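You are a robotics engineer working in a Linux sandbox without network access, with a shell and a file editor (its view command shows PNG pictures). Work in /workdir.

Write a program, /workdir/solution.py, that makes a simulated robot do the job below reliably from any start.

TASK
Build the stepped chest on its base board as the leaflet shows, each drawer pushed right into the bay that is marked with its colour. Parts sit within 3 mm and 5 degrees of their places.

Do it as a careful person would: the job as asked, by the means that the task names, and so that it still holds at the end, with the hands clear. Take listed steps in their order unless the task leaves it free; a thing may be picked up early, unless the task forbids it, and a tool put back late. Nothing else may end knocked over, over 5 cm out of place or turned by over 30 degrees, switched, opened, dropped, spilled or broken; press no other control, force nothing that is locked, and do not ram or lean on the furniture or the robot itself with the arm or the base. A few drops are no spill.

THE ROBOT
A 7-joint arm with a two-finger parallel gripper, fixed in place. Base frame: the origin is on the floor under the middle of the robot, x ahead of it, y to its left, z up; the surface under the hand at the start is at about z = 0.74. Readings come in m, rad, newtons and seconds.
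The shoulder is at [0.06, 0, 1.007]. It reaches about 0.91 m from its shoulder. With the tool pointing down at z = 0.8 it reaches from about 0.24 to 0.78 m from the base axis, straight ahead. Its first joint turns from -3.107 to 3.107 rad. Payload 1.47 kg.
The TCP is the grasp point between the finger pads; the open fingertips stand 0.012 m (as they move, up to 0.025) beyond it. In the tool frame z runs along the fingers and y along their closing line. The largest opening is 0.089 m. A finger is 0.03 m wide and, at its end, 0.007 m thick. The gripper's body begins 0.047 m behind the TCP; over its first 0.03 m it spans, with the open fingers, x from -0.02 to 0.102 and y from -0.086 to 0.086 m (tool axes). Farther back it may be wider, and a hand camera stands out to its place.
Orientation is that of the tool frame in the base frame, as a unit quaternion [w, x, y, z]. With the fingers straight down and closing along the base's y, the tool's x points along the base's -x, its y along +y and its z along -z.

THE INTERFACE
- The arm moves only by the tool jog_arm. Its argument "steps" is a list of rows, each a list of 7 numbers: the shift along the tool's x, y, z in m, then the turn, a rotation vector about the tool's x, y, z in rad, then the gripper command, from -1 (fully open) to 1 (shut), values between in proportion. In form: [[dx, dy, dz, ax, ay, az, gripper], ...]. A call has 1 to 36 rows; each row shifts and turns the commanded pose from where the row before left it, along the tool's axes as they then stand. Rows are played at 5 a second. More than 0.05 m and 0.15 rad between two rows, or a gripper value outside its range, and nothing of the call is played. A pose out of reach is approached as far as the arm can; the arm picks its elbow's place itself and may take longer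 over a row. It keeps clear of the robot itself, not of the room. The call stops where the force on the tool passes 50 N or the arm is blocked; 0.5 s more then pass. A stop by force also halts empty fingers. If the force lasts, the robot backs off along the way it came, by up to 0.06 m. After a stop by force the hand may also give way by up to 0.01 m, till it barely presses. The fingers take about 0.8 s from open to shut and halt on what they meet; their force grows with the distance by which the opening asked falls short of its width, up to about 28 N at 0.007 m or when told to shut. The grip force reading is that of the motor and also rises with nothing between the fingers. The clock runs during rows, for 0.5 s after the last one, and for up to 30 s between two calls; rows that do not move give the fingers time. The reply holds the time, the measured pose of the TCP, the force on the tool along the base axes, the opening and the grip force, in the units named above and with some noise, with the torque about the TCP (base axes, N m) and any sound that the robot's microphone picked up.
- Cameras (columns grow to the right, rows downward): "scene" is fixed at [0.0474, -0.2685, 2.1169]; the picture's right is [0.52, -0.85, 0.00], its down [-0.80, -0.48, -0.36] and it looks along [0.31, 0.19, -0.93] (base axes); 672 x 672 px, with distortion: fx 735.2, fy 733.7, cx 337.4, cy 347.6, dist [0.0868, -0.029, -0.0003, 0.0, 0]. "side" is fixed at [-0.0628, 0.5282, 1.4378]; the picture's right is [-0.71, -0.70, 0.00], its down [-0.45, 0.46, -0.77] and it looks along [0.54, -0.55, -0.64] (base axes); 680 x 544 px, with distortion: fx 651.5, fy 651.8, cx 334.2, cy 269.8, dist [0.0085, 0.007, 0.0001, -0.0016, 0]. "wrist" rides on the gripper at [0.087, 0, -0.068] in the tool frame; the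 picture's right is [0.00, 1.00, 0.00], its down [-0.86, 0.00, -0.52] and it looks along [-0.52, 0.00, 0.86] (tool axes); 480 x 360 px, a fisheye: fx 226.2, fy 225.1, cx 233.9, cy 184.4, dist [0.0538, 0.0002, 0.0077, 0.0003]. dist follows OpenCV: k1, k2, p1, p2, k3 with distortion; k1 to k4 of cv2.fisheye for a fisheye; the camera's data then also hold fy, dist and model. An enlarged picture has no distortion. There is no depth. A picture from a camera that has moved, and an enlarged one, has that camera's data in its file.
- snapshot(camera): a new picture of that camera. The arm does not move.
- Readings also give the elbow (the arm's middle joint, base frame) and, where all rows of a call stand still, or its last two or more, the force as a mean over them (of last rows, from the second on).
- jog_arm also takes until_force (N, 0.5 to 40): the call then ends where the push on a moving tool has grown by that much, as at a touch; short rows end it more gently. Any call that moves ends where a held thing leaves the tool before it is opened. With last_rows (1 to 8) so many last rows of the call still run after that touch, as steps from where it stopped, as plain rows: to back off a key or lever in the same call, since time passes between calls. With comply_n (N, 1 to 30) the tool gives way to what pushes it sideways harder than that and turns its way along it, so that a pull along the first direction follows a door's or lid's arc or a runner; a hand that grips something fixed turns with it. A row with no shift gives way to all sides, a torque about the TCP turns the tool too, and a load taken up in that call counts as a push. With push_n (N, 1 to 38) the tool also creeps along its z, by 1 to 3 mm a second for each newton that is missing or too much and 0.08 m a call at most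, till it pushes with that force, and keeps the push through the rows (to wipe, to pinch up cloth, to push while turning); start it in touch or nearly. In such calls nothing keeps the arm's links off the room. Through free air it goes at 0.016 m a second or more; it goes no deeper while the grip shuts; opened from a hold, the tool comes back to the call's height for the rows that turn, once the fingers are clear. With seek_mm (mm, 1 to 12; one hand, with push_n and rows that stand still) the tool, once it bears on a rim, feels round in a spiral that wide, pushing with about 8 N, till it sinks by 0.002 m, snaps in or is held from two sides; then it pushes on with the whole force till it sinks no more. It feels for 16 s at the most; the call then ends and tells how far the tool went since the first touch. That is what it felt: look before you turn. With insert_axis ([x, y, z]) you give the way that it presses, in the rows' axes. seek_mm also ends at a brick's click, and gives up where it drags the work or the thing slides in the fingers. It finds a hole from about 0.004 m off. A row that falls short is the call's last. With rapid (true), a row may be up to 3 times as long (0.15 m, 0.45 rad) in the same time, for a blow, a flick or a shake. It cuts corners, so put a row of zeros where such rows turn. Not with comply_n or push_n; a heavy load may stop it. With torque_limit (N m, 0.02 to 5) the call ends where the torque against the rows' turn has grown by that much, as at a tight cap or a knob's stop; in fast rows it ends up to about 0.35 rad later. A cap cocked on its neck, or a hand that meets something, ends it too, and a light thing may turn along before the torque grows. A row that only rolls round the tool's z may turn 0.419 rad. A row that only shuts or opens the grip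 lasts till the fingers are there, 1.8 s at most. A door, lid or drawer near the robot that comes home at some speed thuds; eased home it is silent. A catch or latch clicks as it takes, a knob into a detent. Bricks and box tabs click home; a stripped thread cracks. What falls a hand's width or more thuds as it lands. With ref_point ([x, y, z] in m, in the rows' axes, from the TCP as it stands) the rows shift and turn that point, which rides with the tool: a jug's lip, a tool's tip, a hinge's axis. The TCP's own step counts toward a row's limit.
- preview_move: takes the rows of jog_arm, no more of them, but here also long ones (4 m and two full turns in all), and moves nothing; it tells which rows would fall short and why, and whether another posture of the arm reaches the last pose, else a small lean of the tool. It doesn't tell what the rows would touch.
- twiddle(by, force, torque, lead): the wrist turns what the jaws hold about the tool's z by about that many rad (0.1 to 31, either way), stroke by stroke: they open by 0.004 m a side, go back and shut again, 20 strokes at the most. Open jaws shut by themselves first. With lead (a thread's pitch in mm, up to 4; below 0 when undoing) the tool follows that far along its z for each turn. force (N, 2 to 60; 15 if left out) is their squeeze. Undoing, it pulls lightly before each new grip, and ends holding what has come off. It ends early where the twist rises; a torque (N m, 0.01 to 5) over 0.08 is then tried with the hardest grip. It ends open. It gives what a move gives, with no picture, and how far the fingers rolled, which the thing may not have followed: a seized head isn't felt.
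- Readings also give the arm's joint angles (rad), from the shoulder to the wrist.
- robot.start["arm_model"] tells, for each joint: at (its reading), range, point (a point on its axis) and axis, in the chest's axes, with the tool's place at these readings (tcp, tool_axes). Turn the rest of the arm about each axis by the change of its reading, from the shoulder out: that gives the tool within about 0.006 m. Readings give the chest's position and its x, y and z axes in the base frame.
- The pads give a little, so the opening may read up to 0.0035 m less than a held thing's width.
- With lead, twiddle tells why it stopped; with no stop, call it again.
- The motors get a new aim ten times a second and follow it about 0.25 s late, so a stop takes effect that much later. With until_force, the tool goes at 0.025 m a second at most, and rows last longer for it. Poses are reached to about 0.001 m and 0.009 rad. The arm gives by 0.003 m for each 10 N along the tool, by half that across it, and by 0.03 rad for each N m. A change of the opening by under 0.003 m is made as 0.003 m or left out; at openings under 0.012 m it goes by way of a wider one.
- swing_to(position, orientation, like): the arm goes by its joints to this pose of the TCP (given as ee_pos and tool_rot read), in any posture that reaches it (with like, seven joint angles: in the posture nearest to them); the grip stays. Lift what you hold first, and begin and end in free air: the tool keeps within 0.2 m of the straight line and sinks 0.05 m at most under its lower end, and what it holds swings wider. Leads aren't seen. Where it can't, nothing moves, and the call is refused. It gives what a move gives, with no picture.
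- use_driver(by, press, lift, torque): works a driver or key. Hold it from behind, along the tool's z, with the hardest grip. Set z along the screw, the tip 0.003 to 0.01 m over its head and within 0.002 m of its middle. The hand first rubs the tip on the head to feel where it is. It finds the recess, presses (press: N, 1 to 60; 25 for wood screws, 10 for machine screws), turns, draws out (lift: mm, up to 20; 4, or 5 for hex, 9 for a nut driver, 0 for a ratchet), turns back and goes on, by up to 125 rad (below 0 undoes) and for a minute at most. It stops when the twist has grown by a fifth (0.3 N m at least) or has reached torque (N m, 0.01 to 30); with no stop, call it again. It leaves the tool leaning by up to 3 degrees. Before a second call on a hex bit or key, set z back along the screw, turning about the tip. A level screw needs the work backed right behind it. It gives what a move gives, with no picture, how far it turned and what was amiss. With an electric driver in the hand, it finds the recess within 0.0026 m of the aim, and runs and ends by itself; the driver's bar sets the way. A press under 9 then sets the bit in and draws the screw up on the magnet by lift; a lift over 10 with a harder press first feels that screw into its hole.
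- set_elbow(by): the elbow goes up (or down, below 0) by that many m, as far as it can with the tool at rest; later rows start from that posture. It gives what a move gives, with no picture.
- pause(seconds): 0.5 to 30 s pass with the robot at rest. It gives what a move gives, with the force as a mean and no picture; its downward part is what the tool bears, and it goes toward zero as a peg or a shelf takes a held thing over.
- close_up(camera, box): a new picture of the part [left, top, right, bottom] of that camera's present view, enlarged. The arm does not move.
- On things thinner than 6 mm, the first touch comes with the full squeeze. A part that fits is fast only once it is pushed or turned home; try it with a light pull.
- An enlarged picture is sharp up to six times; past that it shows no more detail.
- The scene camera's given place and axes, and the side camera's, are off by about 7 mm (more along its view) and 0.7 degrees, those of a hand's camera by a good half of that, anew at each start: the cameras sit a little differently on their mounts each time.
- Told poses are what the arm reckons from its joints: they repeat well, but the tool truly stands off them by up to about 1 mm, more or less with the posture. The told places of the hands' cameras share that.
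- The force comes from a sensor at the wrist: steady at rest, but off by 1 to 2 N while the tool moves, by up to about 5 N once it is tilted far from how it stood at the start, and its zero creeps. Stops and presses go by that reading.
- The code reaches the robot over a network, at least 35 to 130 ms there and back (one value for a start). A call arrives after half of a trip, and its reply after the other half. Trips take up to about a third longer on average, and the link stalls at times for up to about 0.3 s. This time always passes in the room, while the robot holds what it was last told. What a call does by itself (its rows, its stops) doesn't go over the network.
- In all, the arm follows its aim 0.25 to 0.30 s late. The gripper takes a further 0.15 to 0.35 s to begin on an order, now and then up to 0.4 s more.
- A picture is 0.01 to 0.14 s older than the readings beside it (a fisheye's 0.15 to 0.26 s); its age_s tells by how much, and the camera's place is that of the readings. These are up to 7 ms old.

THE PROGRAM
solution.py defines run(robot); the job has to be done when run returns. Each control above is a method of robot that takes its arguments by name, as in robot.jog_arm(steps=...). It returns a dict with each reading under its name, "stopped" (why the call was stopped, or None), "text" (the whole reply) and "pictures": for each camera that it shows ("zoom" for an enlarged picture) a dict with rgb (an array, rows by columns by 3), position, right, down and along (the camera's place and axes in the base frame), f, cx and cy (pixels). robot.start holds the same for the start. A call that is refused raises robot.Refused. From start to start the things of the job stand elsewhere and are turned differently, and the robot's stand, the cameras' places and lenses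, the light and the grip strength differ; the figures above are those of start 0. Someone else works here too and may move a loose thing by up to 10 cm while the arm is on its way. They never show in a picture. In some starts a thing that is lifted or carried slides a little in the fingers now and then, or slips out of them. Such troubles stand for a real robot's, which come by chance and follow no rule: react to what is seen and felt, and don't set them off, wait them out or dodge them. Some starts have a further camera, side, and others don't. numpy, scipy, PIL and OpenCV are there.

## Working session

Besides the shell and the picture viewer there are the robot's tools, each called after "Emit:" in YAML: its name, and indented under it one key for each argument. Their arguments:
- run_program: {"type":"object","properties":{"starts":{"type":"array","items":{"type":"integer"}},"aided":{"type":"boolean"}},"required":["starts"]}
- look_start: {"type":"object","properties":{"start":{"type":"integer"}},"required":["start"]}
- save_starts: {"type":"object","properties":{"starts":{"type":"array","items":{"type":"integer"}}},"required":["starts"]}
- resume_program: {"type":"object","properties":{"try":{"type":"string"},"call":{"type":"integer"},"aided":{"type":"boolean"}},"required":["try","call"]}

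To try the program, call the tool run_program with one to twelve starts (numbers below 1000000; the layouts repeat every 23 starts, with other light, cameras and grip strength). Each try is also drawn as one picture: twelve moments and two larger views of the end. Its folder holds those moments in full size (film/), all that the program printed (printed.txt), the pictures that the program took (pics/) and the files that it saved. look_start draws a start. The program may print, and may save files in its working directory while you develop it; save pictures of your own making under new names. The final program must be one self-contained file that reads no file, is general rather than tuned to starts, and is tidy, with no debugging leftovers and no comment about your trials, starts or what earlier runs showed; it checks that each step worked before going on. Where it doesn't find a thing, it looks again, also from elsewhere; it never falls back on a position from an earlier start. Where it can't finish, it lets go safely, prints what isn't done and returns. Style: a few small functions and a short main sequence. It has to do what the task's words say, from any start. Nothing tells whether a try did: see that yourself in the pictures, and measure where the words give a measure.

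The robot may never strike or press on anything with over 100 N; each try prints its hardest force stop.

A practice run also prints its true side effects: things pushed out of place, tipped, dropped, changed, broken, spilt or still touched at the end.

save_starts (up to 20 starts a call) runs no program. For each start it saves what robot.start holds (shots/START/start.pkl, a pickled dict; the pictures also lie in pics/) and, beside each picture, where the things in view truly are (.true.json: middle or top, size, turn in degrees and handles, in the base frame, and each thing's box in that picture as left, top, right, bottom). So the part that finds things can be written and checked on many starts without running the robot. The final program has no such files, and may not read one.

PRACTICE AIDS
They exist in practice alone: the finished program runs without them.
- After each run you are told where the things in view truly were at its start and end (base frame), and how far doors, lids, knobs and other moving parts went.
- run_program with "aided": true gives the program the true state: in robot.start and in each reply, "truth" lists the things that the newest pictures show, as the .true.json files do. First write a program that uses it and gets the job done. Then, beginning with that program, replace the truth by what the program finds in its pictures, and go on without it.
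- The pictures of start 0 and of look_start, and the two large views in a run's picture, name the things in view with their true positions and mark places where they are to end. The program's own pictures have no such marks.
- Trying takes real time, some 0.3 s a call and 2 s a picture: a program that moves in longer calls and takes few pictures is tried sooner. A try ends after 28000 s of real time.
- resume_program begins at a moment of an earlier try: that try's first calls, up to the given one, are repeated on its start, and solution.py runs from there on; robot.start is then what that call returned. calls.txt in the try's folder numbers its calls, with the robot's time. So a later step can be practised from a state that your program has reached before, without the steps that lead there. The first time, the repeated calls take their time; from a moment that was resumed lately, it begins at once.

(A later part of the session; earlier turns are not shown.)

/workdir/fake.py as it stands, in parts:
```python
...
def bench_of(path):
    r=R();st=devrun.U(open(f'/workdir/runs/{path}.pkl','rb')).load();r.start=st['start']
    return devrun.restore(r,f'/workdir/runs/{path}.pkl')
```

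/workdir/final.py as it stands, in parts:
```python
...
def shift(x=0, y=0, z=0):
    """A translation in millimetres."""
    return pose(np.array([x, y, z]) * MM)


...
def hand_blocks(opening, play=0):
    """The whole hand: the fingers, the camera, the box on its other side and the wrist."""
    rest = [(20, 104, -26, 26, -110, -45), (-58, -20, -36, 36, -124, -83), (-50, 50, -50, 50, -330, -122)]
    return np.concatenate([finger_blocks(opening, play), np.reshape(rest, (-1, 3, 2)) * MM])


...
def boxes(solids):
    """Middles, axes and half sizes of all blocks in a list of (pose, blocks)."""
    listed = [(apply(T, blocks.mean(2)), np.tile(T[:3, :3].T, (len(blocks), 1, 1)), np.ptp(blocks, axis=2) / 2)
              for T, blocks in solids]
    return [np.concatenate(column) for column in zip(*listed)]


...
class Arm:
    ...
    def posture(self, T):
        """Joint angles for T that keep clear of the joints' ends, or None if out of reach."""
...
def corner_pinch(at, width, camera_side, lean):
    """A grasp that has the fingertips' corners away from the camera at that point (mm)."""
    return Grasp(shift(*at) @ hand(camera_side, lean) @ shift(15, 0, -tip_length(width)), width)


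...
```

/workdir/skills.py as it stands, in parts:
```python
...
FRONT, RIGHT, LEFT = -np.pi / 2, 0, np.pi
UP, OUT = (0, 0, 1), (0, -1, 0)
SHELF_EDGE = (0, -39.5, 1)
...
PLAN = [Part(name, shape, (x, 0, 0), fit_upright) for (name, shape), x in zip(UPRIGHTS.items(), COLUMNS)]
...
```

```bash
cd /workdir; cat runs/049_start39/dbg.txt | cut -c1-420; echo; tail -c 1500 runs/049_start42/dbg.txt; tail -32 runs/049_start42/trace.txt
```

```text
wide t 0.87 1.00 narrow 0.87 0.98 narrow 0.86 1.00 shelf  0.92 1.00 shelf  0.91 1.00 shelf  0.91 1.00   rack 0.97 0.94 0.84 0.86  rack 0.86 0.95 0.55 0.87  lacks [] spots 28
cp0@46
tall end  0.89 c12h0 held 0.93 < [-0.6  0.6  0.1] tilt 0 1.0 > held 0.93 < [-0.5  0.1 -0.2] tilt 0 0.7 > ok 0.89 1.3  cp1@73 v17
tall inne 0.91 c12h0 held 0.88 < [-0.8  0.3  0.5] tilt 0 0.9 > held 0.93 < [-0.3 -0.4 -0.5] tilt 0 1.1 > ok 0.92 0.7  cp2@95 v22
medium up 0.83 c20h40 held 0.87 < [-0.5  0.3 -0.7] tilt 0 nan > held 0.92 < [-0.6  0.3  0.1] tilt 0 0.5 > ok 0.89 0.8  cp3@120 v27
short upr 0.84 c18h20 held 0.95 < [-0.5  0.5 -0.6] tilt 0 0.4 > held 0.93 < [-0.5  0.6  0.1] tilt 0 0.7 > ok 0.94 0.9  cp4@141 v32
tall back 0.77 carry high held 0.83 < [-1.8  1.2 -0.8] tilt 0 0.6 > held 0.87 < [-2.1  1.3 -0.4] tilt 0 0.8 > ok 0.87 2.7  cp5@170 v37
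medium ba 0.76 c24h0longt2 
!! medium back panel: it slipped out of the fingers @185 w0.0 [161. 108. 119.] hunt1 0.94 exam 0.90 0.91 0.90 0.91 0.90 0.90 [86. 92. -9.] [0.22, -0.97, -0.01] 
  restage w52 lean 0.22 0.01 to [ 100. -170.  -16.] [ 0. -1.  0.] @218 medium ba 0.93 w-7.6 
!! medium back panel: the fingers did not close on it @225 w44.8 [59. 97. 15.] hunt2 0.88 exam 0.79 0.91 0.79 0.91 0.78 0.90 [86. 94. -9.] [-0.22, 0.98, -0.02] 
  restage w52 lean 0.22 0.02 to [ 100. -170.  -16.] [0. 1. 0.] @258 medium ba 0.59 c31h40long 
!! medium back panel: it slipped out of the fingers @275 w44.5 [  91. -144.   79.] hunt3 0.84 exam 0.94 0.83 0.94 0.83 0.93 0.94 [  92. -156.  -16.] [0.02, -1.0, -0.0] flat 0.94 
  restage w52 lean 0.40 1.17 to [237.  99.  29.] [ 0. -0. -1.] @308 medium ba 0.77 c16h60 held 0.83 SLID 0.99 g2.2 [-0.8 -0.5 -0.6 -5.3 12.3 -1.1] < [-1.8  2.  -1.3] tilt 179 1.2 > held 0.93 < [-1.1  1.9 -0.8] tilt 179 0.4 > exam 0.91 0.91 0.91 0.91 0.91 0.61 [236. 100.  28.] [-0.0, -0.01, -1.0] medium ba 0.79 c24h0longt2 held 0.61 SLID 0.98 g3.9 [ 0.1 -0.7 -5.2  0.1  6.2  8.6] < [-1.8  1.  -0.2] tilt 180 1.2 > held 
short bac 0.72 carry high held 0.89 < [-0.7  1.2  0.1] tilt 0 0.9 > held 0.90 < [-0.9  0.3 -0.1] tilt 0 1.0 > ok 0.86 0.5  cp7@413 v74
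narrow to 1.00 c21h80 held 0.66 SLID 1.00 g3.5 [-0.2 -0.5 -3.5 67.3 -1.9  4.7] < [-1.   0.6 -0.6] tilt 4 4.3 > held 1.00 < [-0.8  0.8 -0.6] tilt 0 1.0 > high -0.5 ok 1.00 0.8  cp8@447 v79

  restage w58 lean 0.00 0.00 to [-177. -145.    6.] [-0. -0.  1.] @447 narrow to 1.00 c7h0 held 1.00 < [-1.4  0.4 -0.3] tilt 0 nan > room -1.2 held 0.99 < [-0.9  0.3 -0. ] tilt 0 0.7 > left 1.1 [1. 0. 0.] exam 0.99 0.99 0.65 0.65 0.99 0.99 [-178. -144.    6.] [-0.0, -0.0, 1.0] narrow to 1.00 c15h140 held 0.77 SLID 0.98 g1.8 [ 0.4 -0.6 -0.1 -5.2  0.8 16.6] < [-0.5  0.7 -0.4] tilt 0 0.5 > held 0.99 < [-0.3  0.8 -0.4] t
wide top  1.00 c22h0 held 0.99 < [-0.2  0.4 -0.3] tilt 0 0.7 > held 0.99 < [ 0.4  0.1 -0.9] tilt 0 0.6 > ok 0.99 1.4  cp10@534 v97
shelf boa 1.00 c14h0 held 0.98 held 0.98 push -0.1 ok 1.00 0.4  cp11@566 v102
shelf boa 0.95 c24h0 held 0.99 < [ 0.   0.5 -0.4] tilt 0 0.7 > held 1.00 < [-0.5  0.3 -0.9] tilt 0 1.0 > push 0.5 ok 1.00 0.2  cp12@593 v107
shelf boa 0.95 c20h0 held 0.97 < [ 0.5  0.7 -0.1] tilt 0 0.6 > held 1.00 < [-0.   0.4 -0.3] tilt 0 nan > push -0.0 ok 0.97 0.4  cp13@623 v112
left bay  0.92 c22h20 held 1.00 < [-0.7  0.1  0.2] tilt 0 0.5 > held 0.95 < [-0.7  0.3 -0.3] tilt 0 nan > push 0.1 [ 5. 14. 32.] cp14@651 v116
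left bay  0.85 c27h20 held 0.77 SLID 0.98 g2.7 [ -0.5  -0.   -0.3 -24.8  -1.9 -10. ] < [-0.2  0.5 -1.1] tilt 2 1.5 > held 0.96 < [-0.1  0.2 -1.1] tilt 1 0.0 > push 1.1 [ 4. 14. 34.] cp15@681 v120
left bay  0.84 c19h0 held 0.77 < [-0.   2.1 -0.5] tilt 0 0.6 > held 0.78 < [ 0.2  1.3 -1.2] tilt 0 0.9 > push -0.0 [ 2. 16. 38.] cp16@707 v124
middle ba 0.92 c24h20 held 0.94 held 0.90 push 1.4 push 0.6 [23.  7. 28.] cp17@735 v128
middle ba 0.86 c20h20 held 0.81 held 0.94 push -0.3 [24.  7. 31.] cp18@769 v132
right bay 0.92 c11h0 held 0.96 held 0.92 push 1.1 [50. 43. 13.] cp19@797 v136
crest str 0.90 c35h0 held 0.74 SLID 0.84 g2.6 [   1.1    0.2   16.8   13.4 -114.4   17.1] < [ -1.2   0.2 -16. ] tilt 0 7.0 > room -9.4 
!! crest strip: it lies wrongly in the hand @811 w6.1 [-74.  58. 189.] c9h0 held 0.54 SLID 0.98 g3.5 [ -3.5  -0.7 -15.4  17.4 129.2  -3.8] < [-0.7  0.9 -1.4] tilt 0 1.5 > held 0.88 < [-0.9  0.2 -0.3] tilt 7 7.2 > exam 0.94 0.64 0.63 0.94 0.94 0.41 [-177.   31.   -2.] [-0.01, 0.0, 1.0] flat 0.96 crest str 0.91 c15h20 held 0.85 < [-1.1  0.2 -1.1] tilt 1 0.6 > held 0.87 < [-0.7 -0.9 -1. ] tilt 0 0.7 > ok 0.83 2.1  cp20@
push -0.1 push -0.1 push -0.5 out -0.2 0.52 out 1.5 0.80 out 1.9 0.92 out 0.1 0.77 out 1.4 1.00 out 2.8 1.00 
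cpu 168

h0 held 0.97 < [ 0.6 -0.  -1.1] tilt 0 nan > held 1.00 < [-0.1 -0.5 -0.7] tilt 0 nan > ok 0.99 0.4  cp10@301 v62
shelf boa 0.95 c24h0 held 1.00 < [ 0.5  0.4 -0.4] tilt 0 nan > held 0.99 < [-0.5  0.1 -0.3] tilt 0 nan > push -0.1 ok 1.00 0.1  cp11@333 v67
shelf boa 0.95 c42h100longt6 held 1.00 < [ 0.1  0.4 -1.1] tilt 0 nan > held 1.00 < [-0.2  0.4 -0.7] tilt 0 nan > push 0.5 ok 1.00 0.1  cp12@366 v72
shelf boa 0.95 c19h0 held 0.96 held 1.00 push -0.1 ok 0.99 0.1  cp13@392 v77
left bay  0.90 c25h20 held 1.00 < [ 0.9 -0.7 -0.6] tilt 0 0.3 > held 1.00 < [ 0.8 -0.7 -0.1] tilt 0 0.4 > push 0.2 [ 5. 13. 31.] cp14@419 v81
left bay  0.94 c23h20 held 1.00 < [ 0.4 -0.  -0.1] tilt 0 nan > held 0.99 < [-0.4  0.  -0.1] tilt 0 nan > push -0.0 [ 2. 14. 35.] cp15@446 v85
left bay  0.88 c21h0 held 0.91 < [ 0.5  0.2 -0.2] tilt 0 0.3 > held 0.93 < [ 0.1  0.2 -1.1] tilt 0 nan > push -0.0 [ 2. 16. 37.] cp16@472 v89
middle ba 0.92 c17h0 held 0.91 held 0.96 push -0.1 [22.  6. 27.] cp17@499 v93
middle ba 0.87 c25h20 held 0.82 held 0.94 push 0.2 [24.  7. 31.] cp18@531 v97
right bay 0.91 c19h0 held 0.98 held 0.98 push 0.7 [49. 42. 13.] cp19@560 v101
crest str 0.83 c34h0 held 0.82 SLID 0.90 g2.1 [ -1.   -0.9   1.   -9.7   4.3 -27. ] < [ 0.6  0.9 -0.7] tilt 0 nan > held 0.95 < [ 0.9  1.  -0.7] tilt 1 nan > left 9.7 [1. 1. 0.] held 0.87 < [ 1.   1.  -1.3] tilt 1 nan > held 0.96 < [ 0.3  0.4 -1.4] tilt 1 nan > left 2.4 ok 0.85 1.8  cp20@596 v109
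TROUBLE the arm did not arrive (out of reach)
cpx@ 600
cpu 96
559 jog_arm fit_drawer/push_home/set_opening p[ 370.4 -185.8  791.9] q0.79 -0.71 -1.61 2.70 -1.20 0.56 -2.94 w70.0 F[ 0.8 -0.7 -0.1]  
561 jog_arm take/grip/travel p[ 370.1 -185.  1071.4] q1.02 -1.03 -0.90 2.06 -0.76 1.80 -2.92 w18.0 F[ 0.4 -0.1 -0.5]  
562 swing_to grip/travel/swing p[ 428.6 -408.7 1069.3] q-0.22 0.33 -0.78 1.42 0.23 1.48 -2.56 w18.0 F[ 0.4  0.5 -0.9]  
563 jog_arm grip/travel/dropping p[ 515.4 -502.8  921. ] q-0.43 0.81 -0.63 1.16 0.38 1.21 -2.57 w18.0 F[0.6 0.3 0. ]  
564 jog_arm grip/travel/dropping p[ 555.9 -549.2  848.7] q-0.58 1.13 -0.56 0.76 0.40 1.20 -2.50 w18.0 F[ 0.9  0.7 -0.4]  
566 jog_arm take/grip/dropping p[ 555.6 -550.4  829.4] q-0.58 1.15 -0.55 0.78 0.40 1.16 -2.50 w18.0 F[ 1.1  0.6 -0.3]  
567 jog_arm fit_crest/take/grip p[ 555.7 -550.1  799.6] q-0.58 1.18 -0.54 0.81 0.41 1.10 -2.50 w18.0 F[ 1.3  0.7 -0.3]  
568 jog_arm take/grip/set_opening p[ 555.7 -550.1  799.8] q-0.58 1.18 -0.54 0.81 0.41 1.10 -2.50 w6.0 F[ 1.1  0.7 -0.2]  
569 jog_arm take/grip/dropping p[ 555.2 -549.9  828.4] q-0.56 1.16 -0.59 0.79 0.44 1.16 -2.51 w6.0 F[ 1.   0.4 -0.4]  
571 jog_arm insert/carry/dropping p[523.1 -69.6 952.2] q0.84 0.01 -0.91 2.09 -0.21 1.05 -1.54 w6.0 F[ 1.1  0.8 -0.3]  
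574 jog_arm insert/line_up/dropping p[494.5 -69.8 947.6] q0.83 -0.15 -0.87 2.21 -0.35 1.03 -1.46 w6.0 F[ 0.8  0.7 -0.3]  
575 jog_arm insert/line_up/settle p[493.8 -71.  938. ] q0.83 -0.13 -0.88 2.23 -0.35 1.00 -1.46 w6.0 F[ 1.   0.5 -0.4]  
576 jog_arm line_up/settle/dropping p[493.6 -69.7 938.2] q0.83 -0.13 -0.88 2.23 -0.35 1.00 -1.45 w6.0 F[ 1.   0.4 -0.3]  
577 jog_arm line_up/settle/dropping p[494.5 -70.1 938.2] q0.83 -0.13 -0.88 2.23 -0.35 1.00 -1.46 w6.0 F[ 1.   0.6 -0.2]  
579 jog_arm insert/press/glide p[495.4 -69.9 936.8] q0.83 -0.12 -0.88 2.23 -0.34 1.00 -1.46 w6.0 F[0.7 0.8 0.4] stopped in row 4: the force on the tool changed by as much as was asked; the commanded pose now lies on the row's line, as far along as the tool got 
580 jog_arm fit_crest/insert/glide p[494.6 -70.1 943.8] q0.82 -0.14 -0.87 2.22 -0.35 1.02 -1.46 w6.0 F[ 1.   0.6 -0.6]  
581 jog_arm fit_crest/insert/dropping p[522.5 -70.1 949.9] q0.83 -0.02 -0.90 2.12 -0.23 1.02 -1.55 w6.0 F[ 0.7  0.5 -0.3]  
584 jog_arm insert/line_up/dropping p[493.5 -69.5 945.6] q0.82 -0.15 -0.86 2.22 -0.35 1.02 -1.46 w6.0 F[ 0.7  0.4 -0.4]  
585 jog_arm insert/line_up/settle p[493.9 -69.8 937.7] q0.81 -0.14 -0.87 2.23 -0.34 1.00 -1.46 w6.0 F[ 1.   0.5 -0.1]  
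586 jog_arm line_up/settle/dropping p[493.9 -69.8 937.7] q0.81 -0.14 -0.87 2.23 -0.34 1.00 -1.46 w6.0 F[ 0.9  0.4 -0.3]  
587 jog_arm line_up/settle/dropping p[494.9 -70.3 937.8] q0.81 -0.13 -0.87 2.23 -0.34 1.00 -1.46 w6.0 F[ 0.9  0.5 -0.2]  
588 jog_arm line_up/settle/dropping p[494.9 -70.3 937.8] q0.81 -0.13 -0.87 2.23 -0.34 1.00 -1.46 w6.0 F[ 0.9  0.7 -0.4]  
589 jog_arm line_up/settle/dropping p[493.3 -70.7 937.8] q0.81 -0.14 -0.87 2.24 -0.35 1.00 -1.46 w6.0 F[ 1.   0.2 -0.1]  
590 jog_arm line_up/settle/dropping p[494.1 -69.8 938. ] q0.81 -0.14 -0.87 2.23 -0.34 1.00 -1.46 w6.0 F[ 1.   0.3 -0.3]  
592 jog_arm insert/press/glide p[494.  -70.2 930.4] q0.81 -0.12 -0.87 2.24 -0.33 0.97 -1.47 w6.0 F[-0.2  0.4 -0.5]  
593 jog_arm insert/press/glide p[495.  -69.  929.3] q0.81 -0.11 -0.87 2.25 -0.33 0.97 -1.47 w6.0 F[-0.5  0.2  3.3]  
594 jog_arm fit_crest/let_go/set_opening p[494.8 -69.8 927.3] q0.81 -0.11 -0.87 2.25 -0.33 0.96 -1.47 w14.0 F[ 1.   0.4 -0.2]  
595 jog_arm fit_crest/let_go/glide p[495.3 -69.4 971.7] q0.80 -0.18 -0.83 2.17 -0.35 1.10 -1.46 w14.0 F[ 0.9  0.4 -0.4]  
597 jog_arm run/look_over/travel p[ 495.2  -69.  1069.8] q0.85 -0.22 -0.90 1.89 -0.17 1.40 -1.61 w14.0 F[ 0.7  0.  -0.5]  
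598 swing_to look_over/travel/swing p[ 363.1 -131.2 1070.2] q-1.58 -0.83 0.76 2.18 0.54 1.62 2.17 w14.0 F[ 0.9 -0.3 -0.6]  
599 jog_arm look_over/travel/dropping p[ 360.2 -129.4  991. ] q-1.36 -1.07 0.62 2.72 0.96 1.25 1.92 w14.0 F[ 0.7 -1.   0.2]  
600 jog_arm look_over/push_home/dropping p[364.4 -91.9 875.5] q-1.24 -1.02 0.97 2.92 1.28 1.00 1.91 w14.0 F[ 0.7 -1.3 -0.1]  
```

```bash
cd /workdir; cat fake.py; ls t6*.py; grep -n "DRAWER\b" vision.py | head; sed -n '/^DRAWER/,+12p' vision.py
```

```text
import pickle,devrun
from skills import *
class R:
    Refused=Exception;n=0
def bench_of(path):
    r=R();st=devrun.U(open(f'/workdir/runs/{path}.pkl','rb')).load();r.start=st['start']
    return devrun.restore(r,f'/workdir/runs/{path}.pkl')
t6.py
t60.py
t61.py
t62.py
t63.py
t64.py
154:DRAWER = drawer_box()
DRAWER = drawer_box()
UPRIGHT_RACK = rack(100, 54, 24, [(max(x - 19.5, -100), min(x + 19.5, 100), -54, 54) for x in range(-100, 101, 50)]
                    + [(-100, 100, -54, -46), (-100, 100, 46, 54)])
PANEL_RACK = rack(143, 22, 28, [(-143, 143, -22, -3), (-143, 143, 3, 22)]
                  + [(x - 3, x + 3, -3, 3) for x in range(-140, 141, 70)])
TOP_RAILS, SHELF_RAILS = rails(135), rails(125)
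TABLE = Shape([], [(-900, 900, -900, 900, -100, 0)])
UNDERLAY = Shape(ring(-125, 125, -83, 71, -7), [(-125, 125, -83, 71, -BASE_HEIGHT, -7)])
LEAFLET = Shape([], [(-216, 216, -8, 150, -60, 300)], [(-210, 210, 0, 120, 1)], twins=(Z,))


# ---------------------------------------------------------------- finding and fitting
```

```bash
cd /workdir; cat vision.py
```

```text
from core import *


# ---------------------------------------------------------------- shapes (mm; x right, y to the back, z up)

def ring(x0, x1, y0, y1, z):
    corners = [(x0, y0, z), (x1, y0, z), (x1, y1, z), (x0, y1, z)]
    return [(corners[k], corners[(k + 1) % 4]) for k in range(4)]


def posts(xs, ys, z0, z1):
    return [((x, y, z0), (x, y, z1)) for x in xs for y in ys]


def along_y(xs, y0, y1, zs):
    return [((x, y0, z), (x, y1, z)) for x in xs for z in zs]


def along_x(x0, x1, ys, zs):
    return [((x0, y, z), (x1, y, z)) for y in ys for z in zs]


class Shape:
    """edges: what is fitted to pictures; blocks: what hides and obstructs; plan: the light and dark patches seen
    from above, at plan_z; rest: its height over the mat where it is kept; twins: the axes about which half a turn
    changes nothing; handles: each block and axis across which the fingers can hold it."""

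    def __init__(self, edges, blocks, plan=(), plan_z=0, rest=0, twins=(), handles=()):
        self.edges = np.array(edges, float).reshape(-1, 2, 3) * MM
        self.blocks = np.array(blocks, float).reshape(-1, 3, 2) * MM
        self.plan, self.plan_z, self.rest, self.twins, self.handles = plan, plan_z, rest, twins, handles
        self.size = self.blocks[..., 1].max(0) / MM
        self.corners = box_corners(np.c_[self.blocks[..., 0].min(0), self.blocks[..., 1].max(0)])
        self.middle, extent = self.corners.mean(0), np.ptp(self.corners, axis=0)
        self.core = (self.middle[:, None] + np.outer(np.maximum(extent / 2 - 12.5 * MM, MM), (-1, 1)))[None]

    def turned(self, T, axes):
        """The pose T, and T after half a turn about each of these axes through the middle."""
        return [T] + [T @ pose(self.middle) @ turn(*np.eye(3)[axis] * np.pi) @ pose(-self.middle) for axis in axes]

    def alike(self, T):
        return self.turned(T, self.twins)


X, Y, Z = range(3)
COLUMNS = (-85.5, -28.5, 28.5, 85.5)
BAYS = (-57, 0, 57)
FLOORS = (0, 44.3, 88.3)
ROOFS = (126, 82, 38)
BASE_HEIGHT = 18
MARKS = [(x - 18.9, x + 6.9, -62, -50.1) for x in BAYS]


def base_board():
    holes = [(x - 4.8, x + 4.8, y - 10.3, y + 10.3) for x in COLUMNS for y in (-22, 22)]
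    outline = (-107.9, 107.9, -65.9, 53.9)
    edges = [edge for box in holes + MARKS + [outline] for edge in ring(*box, 0)]
    return Shape(edges, [(*outline, -BASE_HEIGHT, 0)], [(*outline, 1)] + [(*box, -1) for box in holes + MARKS],
                 rest=BASE_HEIGHT)


def upright(height, sides, ledge):
    """sides: for each face with a panel groove (-1 left, 1 right) the heights of its shelf grooves."""
    edges = along_y((-4.3, 4.3), -45, 34, [height]) + along_x(-4.2, 4.2, (-45, 45), [height])
    edges += along_y((-4.3, 4.3), 40, 45, [height]) + posts((-4.3, 4.3), (-45, 45), 0, height)
    edges += along_x(-4.5, 4.5, [-45], [0])
    for side, grooves in sides.items():
        edges += along_y([1.7 * side], 35, 39.6, [height]) + along_x(1.7 * side, 4.2 * side, (35, 39.6), [height])
        edges += along_y([4.5 * side], -45, 34, [z + rise for z in grooves for rise in (0, 6.6)])
        edges += along_x(1.5 * side, 4.5 * side, [-45], [z + rise for z in grooves for rise in (0, 6.6)])
        edges += posts([4.5 * side], (35, 39.6), 0, height)
    ledge_heights = (height - 44, height - 50) if ledge else ()
    edges += along_y([8.5], -35, 34, ledge_heights) + along_x(4.5, 8.5, [-35], ledge_heights)
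    edges += along_x(-2.6, 2.6, (-15, 15), [height])
    for y0, y1 in ((-45, -32), (-12, 12), (32, 45)):
        edges += along_y((-4.5, 4.5), y0, y1, [0])
    edges += posts((-4.5, 4.5), (-32, -12, 12, 32), -9, 0) + posts((-2.6, 2.6), (-15, 15), height, height + 5)
    edges += along_y((-3, 3), -29, -15, [-12]) + along_y((-3, 3), 15, 29, [-12])
    edges += along_y((-1.5, 1.5), -13, 13, [height + 7.5])
    blocks = [(-4.4, 4.4, -45, 45, 0, height), (-2.7, 2.7, -15, 15, height, height + 7.5)]
    blocks += [(-4.4, 4.4, y - 10, y + 10, -12, 0) for y in (-22, 22)]
    blocks += [(4.5, 8.5, -35, 34, height - 50, height - 44)] * ledge
    return Shape(edges, blocks, rest=18.3, handles=((0, X), (0, Z), (1, Y), (2, Y), (3, Y)))


def back_panel(height, rest):
    low, high = 2.8, height - 2.8
    edges = ring(-25.4, 25.4, -1.2, 1.2, height) + ring(-25.4, 25.4, -1.2, 1.2, 0)
    edges += posts((-26.2, 26.2), (-2, 2), low, high) + along_x(-26.2, 26.2, (-2, 2), (low, high))
    edges += [((26.2 * x, 2 * y, start), (25.4 * x, 1.2 * y, end))
              for x in (-1, 1) for y in (-1, 1) for start, end in ((low, 0), (high, height))]
    blocks = [(-26.2, 26.2, -2, 2, low, high), (-25.8, 25.8, -1.6, 1.6, 0, height)]
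    return Shape(edges, blocks, rest=rest, twins=(X, Y, Z), handles=((0, X), (0, Y), (1, Z)))


def crest_strip():
    arch = [(-30, 0), (-30, 13), (-20, 20), (-7, 23), (7, 23), (20, 20), (30, 13), (30, 0)]
    edges = [((a[0], y, a[1]), (b[0], y, b[1])) for a, b in zip(arch, arch[1:]) for y in (-3, 3)]
    edges += along_y((-30, 30), -3, 3, (0, 13)) + along_y((-20, 20), -3, 3, [20])
    edges += along_x(-30, -15, (-3, 3), [0]) + along_x(15, 30, (-3, 3), [0])
    edges += posts((-15, 15), (-3, 3), -5, 0) + along_x(-13.7, 13.7, (-1.8, 1.8), [-7.5])
    blocks = [(-30, 30, -3, 3, 0, 13), (-20, 20, -3, 3, 0, 20), (-7, 7, -3, 3, -7.5, 23), (-15, 15, -3, 3, -7.5, 0)]
    blocks += [(-x, x, -3, 3, 0, z) for x, z in ((27.5, 15.5), (25, 17.2), (22.5, 19), (16, 21.3), (11.5, 22.4))]
    return Shape(edges, blocks, rest=22, twins=(Z,), handles=((0, X), (1, Y), (2, Z), (3, X)))


def top_board(half, slots, twin):
    outline = (-half, half, -46.9, 46.9)
    edges = [edge for box in [outline] + slots for z in (8, 0) for edge in ring(*box, z)]
    return Shape(edges, [(*outline, 0, 8)], [(*outline, 1)] + [(*box, -1) for box in slots], 8, 20.3,
                 twins=(twin,), handles=((0, X), (0, Z)))


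def shelf_board():
    edges = along_y((-26.4, 26.4), -35.5, 35.5, (6, 0)) + along_x(-25, 25, (-39.5, 39.5), (4.8, 1.2))
    blocks = [(-26.4, 26.4, -35.5, 35.5, 0, 6), (-25.2, 25.2, -39.5, 39.5, 1.2, 4.8)]
    return Shape(edges, blocks, [(-26.4, 26.4, -39, 39, 1)], 6, 20.4, (X, Y, Z), ((0, X), (1, Y), (0, Z)))


def drawer_box():
    edges = ring(-23.3, 23.3, 0, 5.8, 36.9) + posts((-23.3, 23.3), (0, 5.8), 0, 36.9) + along_x(-23.3, 23.3, (0, 5.8), [0])
    edges += along_y((-23.3, 23.3, -19.5, 19.5), 7, 72, [31]) + along_y((-23.3, 23.3), 7, 72, [0])
    edges += along_x(-19.5, 19.5, [72.8], [31]) + along_x(-20, 20, [78.3], (2, 29.3))
    edges += posts((-21.3, 21.3), [78.3], 2, 29.3)
    blocks = [(-23.3, 23.3, 0, 5.8, 0, 36.9), (-23.3, 23.3, 0, 75, 0, 31), (-21.3, 21.3, 0, 78.3, 2, 29.3),
              (-6.5, 6.5, -14, 0, 12, 25)]
    return Shape(edges, blocks, [(-23.3, 23.3, 6, 78, 1), (-19.5, 19.5, 6, 72.8, -1)], 31,
                 handles=((1, X), (2, Y), (1, Z)))


def rails(half):
    ridges = [(-half, half, y, y + 8) for y in (-24, 16)]
    edges = ring(*ridges[0], 20) + ring(*ridges[1], 20) + ring(-half, half, -24, 24, 0)
    blocks = [(*ridge, 0, 20) for ridge in ridges] + [(-half, half, -24, 24, 0, 10)]
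    return Shape(edges, blocks, [(-half, half, -24, 24, 1)], 20, twins=(Z,))


def rack(half_length, half_depth, height, walls):
    outline = (-half_length, half_length, -half_depth, half_depth)
    edges = ring(*outline, height) + ring(*outline, 0)
    return Shape(edges, [(*wall, 0, height) for wall in walls], [(*outline, 1)], height, twins=(Z,))


BASE = base_board()
UPRIGHTS = {"tall end upright": upright(126, {1: (38, 82)}, False),
            "tall inner upright": upright(126, {-1: (38, 82), 1: (38,)}, True),
            "medium upright": upright(82, {-1: (38,), 1: ()}, True), "short upright": upright(38, {-1: ()}, False)}
PANELS = {"tall back panel": back_panel(125.7, 3.7), "medium back panel": back_panel(81.7, 5.7),
          "short back panel": back_panel(37.7, 15.7)}
CREST = crest_strip()
NARROW_TOP = top_board(28.9, [(20, 25.9, -15.5, 15.5)], X)
WIDE_TOP = top_board(34.4, [(25.5, 31.4, -15.4, 15.4), (-31.4, -25.5, -15.4, 15.4), (-15.3, 15.3, 24.7, 31.3)], Y)
SHELF = shelf_board()
DRAWER = drawer_box()
UPRIGHT_RACK = rack(100, 54, 24, [(max(x - 19.5, -100), min(x + 19.5, 100), -54, 54) for x in range(-100, 101, 50)]
                    + [(-100, 100, -54, -46), (-100, 100, 46, 54)])
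PANEL_RACK = rack(143, 22, 28, [(-143, 143, -22, -3), (-143, 143, 3, 22)]
                  + [(x - 3, x + 3, -3, 3) for x in range(-140, 141, 70)])
TOP_RAILS, SHELF_RAILS = rails(135), rails(125)
TABLE = Shape([], [(-900, 900, -900, 900, -100, 0)])
UNDERLAY = Shape(ring(-125, 125, -83, 71, -7), [(-125, 125, -83, 71, -BASE_HEIGHT, -7)])
LEAFLET = Shape([], [(-216, 216, -8, 150, -60, 300)], [(-210, 210, 0, 120, 1)], twins=(Z,))


# ---------------------------------------------------------------- finding and fitting

def search(views, shape, floor, centre, extent, count=1, grain=1.5 * MM):
    """The best places, as (score, pose), where the shape's plan shows within extent of centre."""
    height = floor + (shape.rest + shape.plan_z) * MM
    corner = np.asarray(centre[:2]) - extent
    size = tuple(int(n) for n in 2 * np.asarray(extent) * np.ones(2) / grain)
    to_base = np.array([[grain, 0, corner[0]], [0, grain, corner[1]], [0, 0, height], [0, 0, 1]])
    field, weight = np.zeros(size[::-1] + (2,), np.float32), np.zeros(size[::-1], np.float32)
    for view in views:
        lens = np.array([[view.f, 0, view.centre[0]], [0, view.f, view.centre[1]], [0, 0, 1]])
        warp = lens @ inv(view.camera)[:3] @ to_base
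        flat, seen = (cv2.warpPerspective(image, warp, size, flags=cv2.INTER_LINEAR | cv2.WARP_INVERSE_MAP)
                      for image in (view.smooth[..., 0].copy(), view.clear()))
        seen = cv2.erode((seen > 0.99).astype(np.float32), np.ones((7, 7), np.uint8))
        slope = np.dstack(np.gradient(cv2.GaussianBlur(flat, (0, 0), 0.8)))[..., ::-1]
        field += slope * (seen / np.sqrt((slope ** 2).sum(-1) + 0.3 ** 2))[..., None]
        weight += seen
    field /= np.maximum(weight, 1)[..., None]
    light = -(np.gradient(field[..., 0], axis=1) + np.gradient(field[..., 1], axis=0))
    reach = int(np.linalg.norm(shape.corners[:, :2], axis=1).max() / grain) + 3
    grid = np.dstack(np.meshgrid(*[np.arange(-reach, reach + 1) * grain / MM] * 2))
    rim = sum(2 * (x1 - x0 + y1 - y0) for x0, x1, y0, y1, _ in shape.plan) * MM / grain
    best, yaws = np.zeros_like(light), np.zeros_like(light)
    for yaw in np.arange(-np.pi, 0 if Z in shape.twins else np.pi, 2.0 / reach):
        x, y = np.moveaxis(grid @ turn(z=yaw)[:2, :2], -1, 0)
        mask = sum(sign * np.clip(np.minimum(x - x0, x1 - x) * MM / grain + 0.5, 0, 1)
                   * np.clip(np.minimum(y - y0, y1 - y) * MM / grain + 0.5, 0, 1) for x0, x1, y0, y1, sign in shape.plan)
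        score = cv2.filter2D(light, -1, np.minimum(mask, 1).astype(np.float32) / rim, borderType=cv2.BORDER_CONSTANT)
        yaws[score > best] = yaw
        best = np.maximum(best, score)
    found = []
    for _ in range(count):
        row, column = np.unravel_index(best.argmax(), best.shape)
        place = [*(corner + np.array([column, row]) * grain), floor + shape.rest * MM]
        found.append((float(best[row, column]), pose(place) @ turn(z=yaws[row, column])))
        cv2.circle(best, (int(column), int(row)), int(20 * MM / grain), 0, -1)
    return found


def hidden(points, camera, blockers):
    """Which base-frame points lie behind one of the (pose, blocks) as seen from the camera's place."""
    behind = np.zeros(len(points), bool)
    for T, blocks in blockers:
        start = apply(inv(T), points)[:, None]
        ray = apply(inv(T), camera) - start + 1e-9
        low, high = (blocks[..., 0] + 0.45 * MM - start) / ray, (blocks[..., 1] - 0.45 * MM - start) / ray
        enter, leave = np.minimum(low, high).max(-1), np.maximum(low, high).min(-1)
        behind |= ((leave > enter) & (leave > 0) & (enter < 1)).any(1)
    return behind


def edge_points(view, shape, T, blockers):
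    """Points along the shape's visible edges, with their pixels, the edges' directions and their edges' point counts."""
    ends = view.pixels(apply(T, shape.edges))
    lengths = np.linalg.norm(ends[:, 1] - ends[:, 0], axis=1)
    counts = np.clip(lengths // 7 + (lengths > 5), 0, 60).astype(int)
    edge = np.repeat(np.arange(len(counts)), counts)
    share = np.concatenate([(np.arange(n) + 1) / (n + 1) for n in counts])[:, None]
    points = shape.edges[edge, 0] * (1 - share) + shape.edges[edge, 1] * share
    placed = apply(T, points)
    pixels = view.pixels(placed)
    run = view.pixels(placed + (shape.edges[edge, 1] - shape.edges[edge, 0]) @ T[:3, :3].T * 0.01) - pixels
    run /= np.linalg.norm(run, axis=1, keepdims=True) + 1e-9
    keep = view.inside(pixels) & ~hidden(placed, view.camera[:3, 3], [(T, shape.blocks), view.fingers(), *blockers])
    points, pixels, run, edge = points[keep], pixels[keep], run[keep], edge[keep]
    gap = pixels[:, None] - pixels
    across = abs(gap[..., 0] * run[:, 1] - gap[..., 1] * run[:, 0])
    crowded = (across < 3) & ((gap ** 2).sum(-1) < 64) & (abs(run @ run.T) > 0.9) & (edge[:, None] > edge)
    keep = ~crowded.any(1)
    return points[keep], pixels[keep], run[keep], np.bincount(edge[keep], minlength=1)[edge[keep]]


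def nearest_edge(view, pixels, run, reach):
    """Offset (px) to the clearest edge across each pixel, and that edge's strength.
    Blur spreads the light side of an edge over the dark one, which is allowed for."""
    normal = run[:, ::-1] * [-1, 1]
    across = np.arange(-np.ceil(reach.max()) - 1, np.ceil(reach.max()) + 1.1, 0.5)
    spots = (pixels[:, None, None] + normal[:, None, None] * across[:, None, None]
             + run[:, None, None] * np.arange(-3, 4)[:, None])
    profile = sample(view.smooth, spots).mean(2)
    slope = np.linalg.norm(profile[:, 2:] - profile[:, :-2], axis=-1)
    before, here, after, across = slope[:, :-2], slope[:, 1:-1], slope[:, 2:], across[2:-2]
    peaks = here * (here > before) * (here >= after) * (abs(across) <= reach[:, None])
    pick = np.arange(len(pixels)), (peaks * np.exp(-0.5 * (across / reach[:, None]) ** 2)).argmax(1)
    bend = np.minimum(before - 2 * here + after, -1e-6)[pick]
    offset, strength = across[pick[1]] + np.clip(0.25 * (before - after)[pick] / bend, -0.5, 0.5), peaks[pick]
    blur = np.clip(np.median((-0.25 * strength / bend)[strength >= np.median(strength)]) - 0.7, 0, 1.2)
    level = profile.sum(-1) + 1
    rise = ((level[:, 3:-1] - level[:, 1:-3]) / level[:, 2:-2])[pick]
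    return offset + np.clip(2.5 * blur * rise, -0.8, 0.8), strength, normal


def refine(views, shape, T, spread, reaches=(3, 2, 1.2, 0.7, 0.5, 0.5), blockers=(), pivot=(0, 0, 0)):
    """Fits the shape's edges to the pictures. spread: how far (mm, mrad) the pose may be off, about the pivot.
    Returns the pose and the share of its visible edges that the pictures bear out."""
    start, step, support = T @ pose(pivot), np.zeros(6), 0.0
    for reach in reaches:
        slopes, misses, strengths, counts = [], [], [], []
        for view in views:
            points, pixels, run, count = edge_points(view, shape, T, blockers)
            if len(points):
                to_camera = inv(view.camera) @ T
                scale = view.f / apply(to_camera, points)[:, 2] * MM
                offset, strength, normal = nearest_edge(view, pixels, run, np.maximum(reach * scale, 1.5))
                push = np.c_[normal, -(normal * (pixels - view.centre)).sum(1) / view.f] @ to_camera[:3, :3]
                slopes.append(np.c_[push, np.cross(points - pivot, push)])
                misses.append(offset / scale)
                strengths.append(strength)
                counts.append(count)
        if sum(map(len, misses)) < 12:
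            return T, 0.0
        J, miss, strength, count = map(np.concatenate, (slopes, misses, strengths, counts))
        change, stiffness = np.zeros(6), np.diag(1 / np.square(spread))
        worth = 1 / (0.25 ** 2 + count * 0.15 ** 2)
        for width in np.array([1, 0.5, 0.3, 0.3, 0.3]) * reach:
            left = miss - J @ change
            weight = worth * np.minimum(strength / 0.5, 1) ** 2 / (1 + (left / width) ** 2) ** 2
            change = np.linalg.solve((J.T * weight) @ J + stiffness, (J.T * weight) @ miss - stiffness @ step)
        step += change
        T = start @ step_pose(step * MM) @ inv(pose(pivot))
        support = float(np.average((strength > 0.15) & (abs(miss - J @ change) < 0.7 * reach), weights=worth))
    return T, support


def evidence(view, shape, T, blockers):
    """How clearly the picture shows the shape's edges: a sum over them, so that hiding faint edges gains nothing."""
    _, pixels, run, count = edge_points(view, shape, T, blockers)
    if len(pixels) < 12:
        return -np.inf
    offset, strength, _ = nearest_edge(view, pixels, run, np.full(len(pixels), 2))
    return ((np.minimum(strength, 1) * np.exp(-(offset / 1.5) ** 2) - 0.3) / (0.5 + count)).sum()


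def best_of(fits):
    return max(fits, key=lambda fit: fit[1])


FREE = (20, 20, 20, 50, 50, 100)
FLAT = (10, 10, 0.1, 0.5, 0.5, 100)


def find_base(arm, eye):
    """A first pose of the base board from high above, with the picture."""
    for y in (0, 0.25, -0.25):
        arm.travel(eye.viewpoint([0.52, y, 0.74], 0.47, hand(0, -0.42), 0.42))
        view = eye.look([[x, y + side, 0.74] for x in (0.3, 0.75) for side in (-0.27, 0, 0.27)], 0)
        T = search([view], BASE, 0.74, (0.52, y), 0.3)[0][1]
        T, support = refine([view], BASE, T, FREE, (6, 4, 3, 2, 1.2, 1.2))
        if support > 0.7:
            return T, view
    raise Trouble("the base board was not found")


def calibrate(arm, eye):
    """Measures the camera's mounting error from several sides of the base board; returns the board's pose."""
    base, view = find_base(arm, eye)
    sights = [(view, view.pixels(apply(base, BASE.edges[:, 0])))]
    stands = [(-1.6, 0.2, 0.35, -110), (-1.6, -0.5, 0.6, 110), (0, -0.5, 0.45, -130), (0, -0.5, 0.45, 130),
              (0, 0.2, 0.3, 0), (1.6, -0.5, 0.6, -110), (1.6, 0.2, 0.35, 110)]
    for side, lean, angle, aside in stands:
        level = hand(heading(base) + np.pi / 2 + side, lean)
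        arm.go(eye.viewpoint(base[:3, 3], 0.28, level, angle) @ shift(y=aside), rest=2)
        view = eye.look(apply(base, BASE.corners), 18)
        T = search([view], BASE, base[2, 3] - BASE_HEIGHT * MM, base[:2, 3], 0.16, grain=2 * MM)[0][1]
        T, support = refine([view], BASE, T, FREE, (6, 4, 3, 2, 1.2, 0.7, 0.5, 0.5))
        if support > 0.7:
            sights.append((view, view.pixels(apply(T, BASE.edges[:, 0]))))
    if len(sights) < 5:
        raise Trouble("the base board could not be measured")

    def level_base(x):
        return pose(base[:3, 3] + x[6:9] * MM) @ turn(z=heading(base) + x[9] * MM)

    def misses(x):
        points = apply(level_base(x), BASE.edges[:, 0])
        return np.concatenate([(view.pixels(points, view.told @ step_pose(x[:6] * MM)) - seen).ravel() * 270 / view.f
                               for view, seen in sights])
    x = least_squares(misses, np.zeros(10), loss="soft_l1", f_scale=0.3).x
    eye.error = step_pose(x[:6] * MM)
    return level_base(x)


def survey(arm, eye, base, offset=0.0):
    """Pictures of the whole bench from three places high above it."""
    views, floor = [], base[2, 3] - BASE_HEIGHT * MM
    sides = np.array([0.32, 0, -0.32]) * (1 if arm.pose[1, 3] > base[1, 3] else -1)
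    for y in base[1, 3] + sides + offset:
        x = base[0, 3] - 0.04
        arm.travel(eye.viewpoint([x, y, floor], 0.47, hand(0, -0.42), 0.42))
        for near, far in ((-0.2, 0.2), (0.08, 0.52)):
            views.append(eye.look([[x + a, y + b, floor] for a in (near, far) for b in (-0.25, 0, 0.25)], 0))
    return views


def colours(views, points):
    """For each view the shares of red, green and blue (per cent) at base-frame points; NaN where it does not show them."""
    shares = []
    for view in views:
        pixels = view.pixels(points)
        rgb = sample(view.smooth, pixels) ** 2
        shown = view.inside(pixels) & (sample(view.clear(), pixels) > 0.99)
        shares.append(np.where(shown[..., None], 100 * rgb / (rgb.sum(-1, keepdims=True) + 1e-6), np.nan))
    return np.array(shares)


def colour_along(views, T, start, end):
    """The usual colour along a line given in T's axes (mm)."""
    shares = colours(views, apply(T, np.linspace(start, end, 9) * MM)).reshape(-1, 3)
    shares = shares[~np.isnan(shares[:, 0])]
    return np.median(shares, axis=0) if len(shares) else np.zeros(3)


def free_spots(views, base):
    """Points on the bench with bare mat all round them."""
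    grid = np.dstack(np.meshgrid(np.arange(-500, 500, 5), np.arange(-250, 200, 5), -BASE_HEIGHT))
    points = apply(base, grid * MM)
    shares = colours(views, points)
    bare = (np.linalg.norm(shares - np.nanmedian(shares.reshape(-1, 3), axis=0), axis=-1) < 4).any(0)
    bare = cv2.morphologyEx(bare.astype(np.uint8), cv2.MORPH_CLOSE, np.ones((3, 3), np.uint8))
    room = cv2.distanceTransform(np.pad(bare, 1), cv2.DIST_L2, 5)[1:-1, 1:-1] * 5
    return list(points[::8, ::8][room[::8, ::8] > 45])
```

```bash
cd /workdir; cat > t65.py <<'E'
from fake import *
b=bench_of('049_start42/cp20')
built=list(b.built)
for k,after in ((10,15),(11,16),(12,18)):
    part=PLAN[k];place=built[k].pose
    for n in (after,20):
        b.built=built[:n]
        for lean in (0.25,0.28,0.31,0.34,0.37):
            row=[]
            for op in (16,20,26):
                for face in ((0,-39.5,1),(0,-39.5,3)):
                    P=place@corner_pinch(face,op,FRONT,lean).pose
                    g=[(gap(boxes([(P,hand_blocks(op))]),boxes([(t.pose,t.shape.blocks)])),t.name[:9]+str(i)) for i,t in enumerate(b.built) if i!=k]
                    row.append('%5.1f %-12s'%min(g))
            P=place@corner_pinch(SHELF_EDGE,20,FRONT,lean).pose
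            q=b.arm.posture(shift(*b.chest[:3,:3]@OUT*30)@P)
            print(k,n,lean,*row,None if q is None else round(q[3],2))
E
python3 t65.py
```

```text
10 15 0.25   2.1 left bay 14    2.1 left bay 14    2.4 left bay 13    2.1 left bay 14    2.4 left bay 13    2.1 left bay 14  2.84
10 15 0.28   2.1 left bay 14    2.1 left bay 14    2.4 left bay 13    2.2 left bay 14    2.4 left bay 13    2.2 left bay 14  2.89
10 15 0.31   2.1 left bay 14    2.1 left bay 14    2.4 left bay 13    2.2 left bay 14    2.4 left bay 13    2.2 left bay 14  2.9
10 15 0.34   2.1 left bay 14    2.1 left bay 14    2.4 left bay 13    2.3 left bay 14    2.4 left bay 13    2.3 left bay 14  2.92
10 15 0.37   2.1 left bay 14    2.1 left bay 14    2.4 left bay 13    2.4 left bay 14    2.4 left bay 13    2.4 left bay 14  2.93
10 20 0.25  -2.9 left bay 15   -2.2 left bay 15   -2.9 left bay 15   -2.2 left bay 15   -2.9 left bay 15   -2.3 left bay 15  2.84
10 20 0.28  -0.8 left bay 15   -0.8 left bay 15   -0.8 left bay 15   -0.8 left bay 15   -0.8 left bay 15   -0.8 left bay 15  2.89
10 20 0.31   1.3 left bay 15    1.3 left bay 15    1.3 left bay 15    1.3 left bay 15    1.3 left bay 15    1.3 left bay 15  2.9
10 20 0.34   2.1 left bay 14    2.1 left bay 14    2.4 left bay 13    2.3 left bay 14    2.4 left bay 13    2.3 left bay 14  2.92
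10 20 0.37   2.1 left bay 14    2.1 left bay 14    2.4 left bay 13    2.4 left bay 14    2.4 left bay 13    2.4 left bay 14  2.93
11 16 0.25   2.1 left bay 14    2.1 left bay 15    2.1 left bay 14    2.1 left bay 15    2.1 left bay 14    2.1 left bay 15  2.84
11 16 0.28   2.1 left bay 14    2.1 left bay 15    2.1 left bay 14    2.2 left bay 15    2.1 left bay 14    2.2 left bay 15  2.85
11 16 0.31   2.1 left bay 15    2.1 left bay 15    2.1 left bay 14    2.2 left bay 15    2.1 left bay 14    2.2 left bay 15  2.87
11 16 0.34   2.1 left bay 15    2.1 left bay 15    2.1 left bay 14    2.3 left bay 15    2.1 left bay 14    2.3 left bay 15  2.9
11 16 0.37   2.1 left bay 15    2.1 left bay 15    2.1 left bay 14    2.4 left bay 15    2.1 left bay 14    2.4 left bay 15  2.92
11 20 0.25   2.1 left bay 14    2.1 left bay 15    2.1 left bay 14    2.1 left bay 15    2.1 left bay 14    2.1 left bay 15  2.84
11 20 0.28   2.1 left bay 14    2.1 left bay 15    2.1 left bay 14    2.2 left bay 15    2.1 left bay 14    2.2 left bay 15  2.85
11 20 0.31   2.1 left bay 15    2.1 left bay 15    2.1 left bay 14    2.2 left bay 15    2.1 left bay 14    2.2 left bay 15  2.87
11 20 0.34   2.1 left bay 15    2.1 left bay 15    2.1 left bay 14    2.3 left bay 15    2.1 left bay 14    2.3 left bay 15  2.9
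11 20 0.37   2.1 left bay 15    2.1 left bay 15    2.1 left bay 14    2.4 left bay 15    2.1 left bay 14    2.4 left bay 15  2.92
12 18 0.25  -2.9 left bay 15   -2.2 left bay 15   -2.9 left bay 15   -2.2 left bay 15   -2.9 left bay 15   -2.3 left bay 15  2.82
12 18 0.28  -0.8 left bay 15   -0.8 left bay 15   -0.8 left bay 15   -0.8 left bay 15   -0.8 left bay 15   -0.8 left bay 15  2.83
12 18 0.31   1.3 left bay 15    1.3 left bay 15    1.3 left bay 15    1.3 left bay 15    1.3 left bay 15    1.3 left bay 15  2.82
12 18 0.34   2.1 middle ba17    2.1 middle ba17    2.4 middle ba16    2.3 middle ba17    2.4 middle ba16    2.3 middle ba17  2.85
12 18 0.37   2.1 middle ba17    2.1 middle ba17    2.4 middle ba16    2.4 middle ba17    2.4 middle ba16    2.4 middle ba17  2.86
12 20 0.25  -2.9 left bay 15   -2.2 left bay 15   -2.9 left bay 15   -2.2 left bay 15   -2.9 left bay 15   -2.3 left bay 15  2.82
12 20 0.28  -0.8 left bay 15   -0.8 left bay 15   -0.8 left bay 15   -0.8 left bay 15   -0.8 left bay 15   -0.8 left bay 15  2.83
12 20 0.31   1.3 left bay 15    1.3 left bay 15    1.3 left bay 15    1.3 left bay 15    1.3 left bay 15    1.3 left bay 15  2.82
12 20 0.34   2.1 middle ba17    2.1 middle ba17    2.4 middle ba16    2.3 middle ba17    2.4 middle ba16    2.3 middle ba17  2.85
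12 20 0.37   2.1 middle ba17    2.1 middle ba17    2.4 middle ba16    2.4 middle ba17    2.4 middle ba16    2.4 middle ba17  2.86
```

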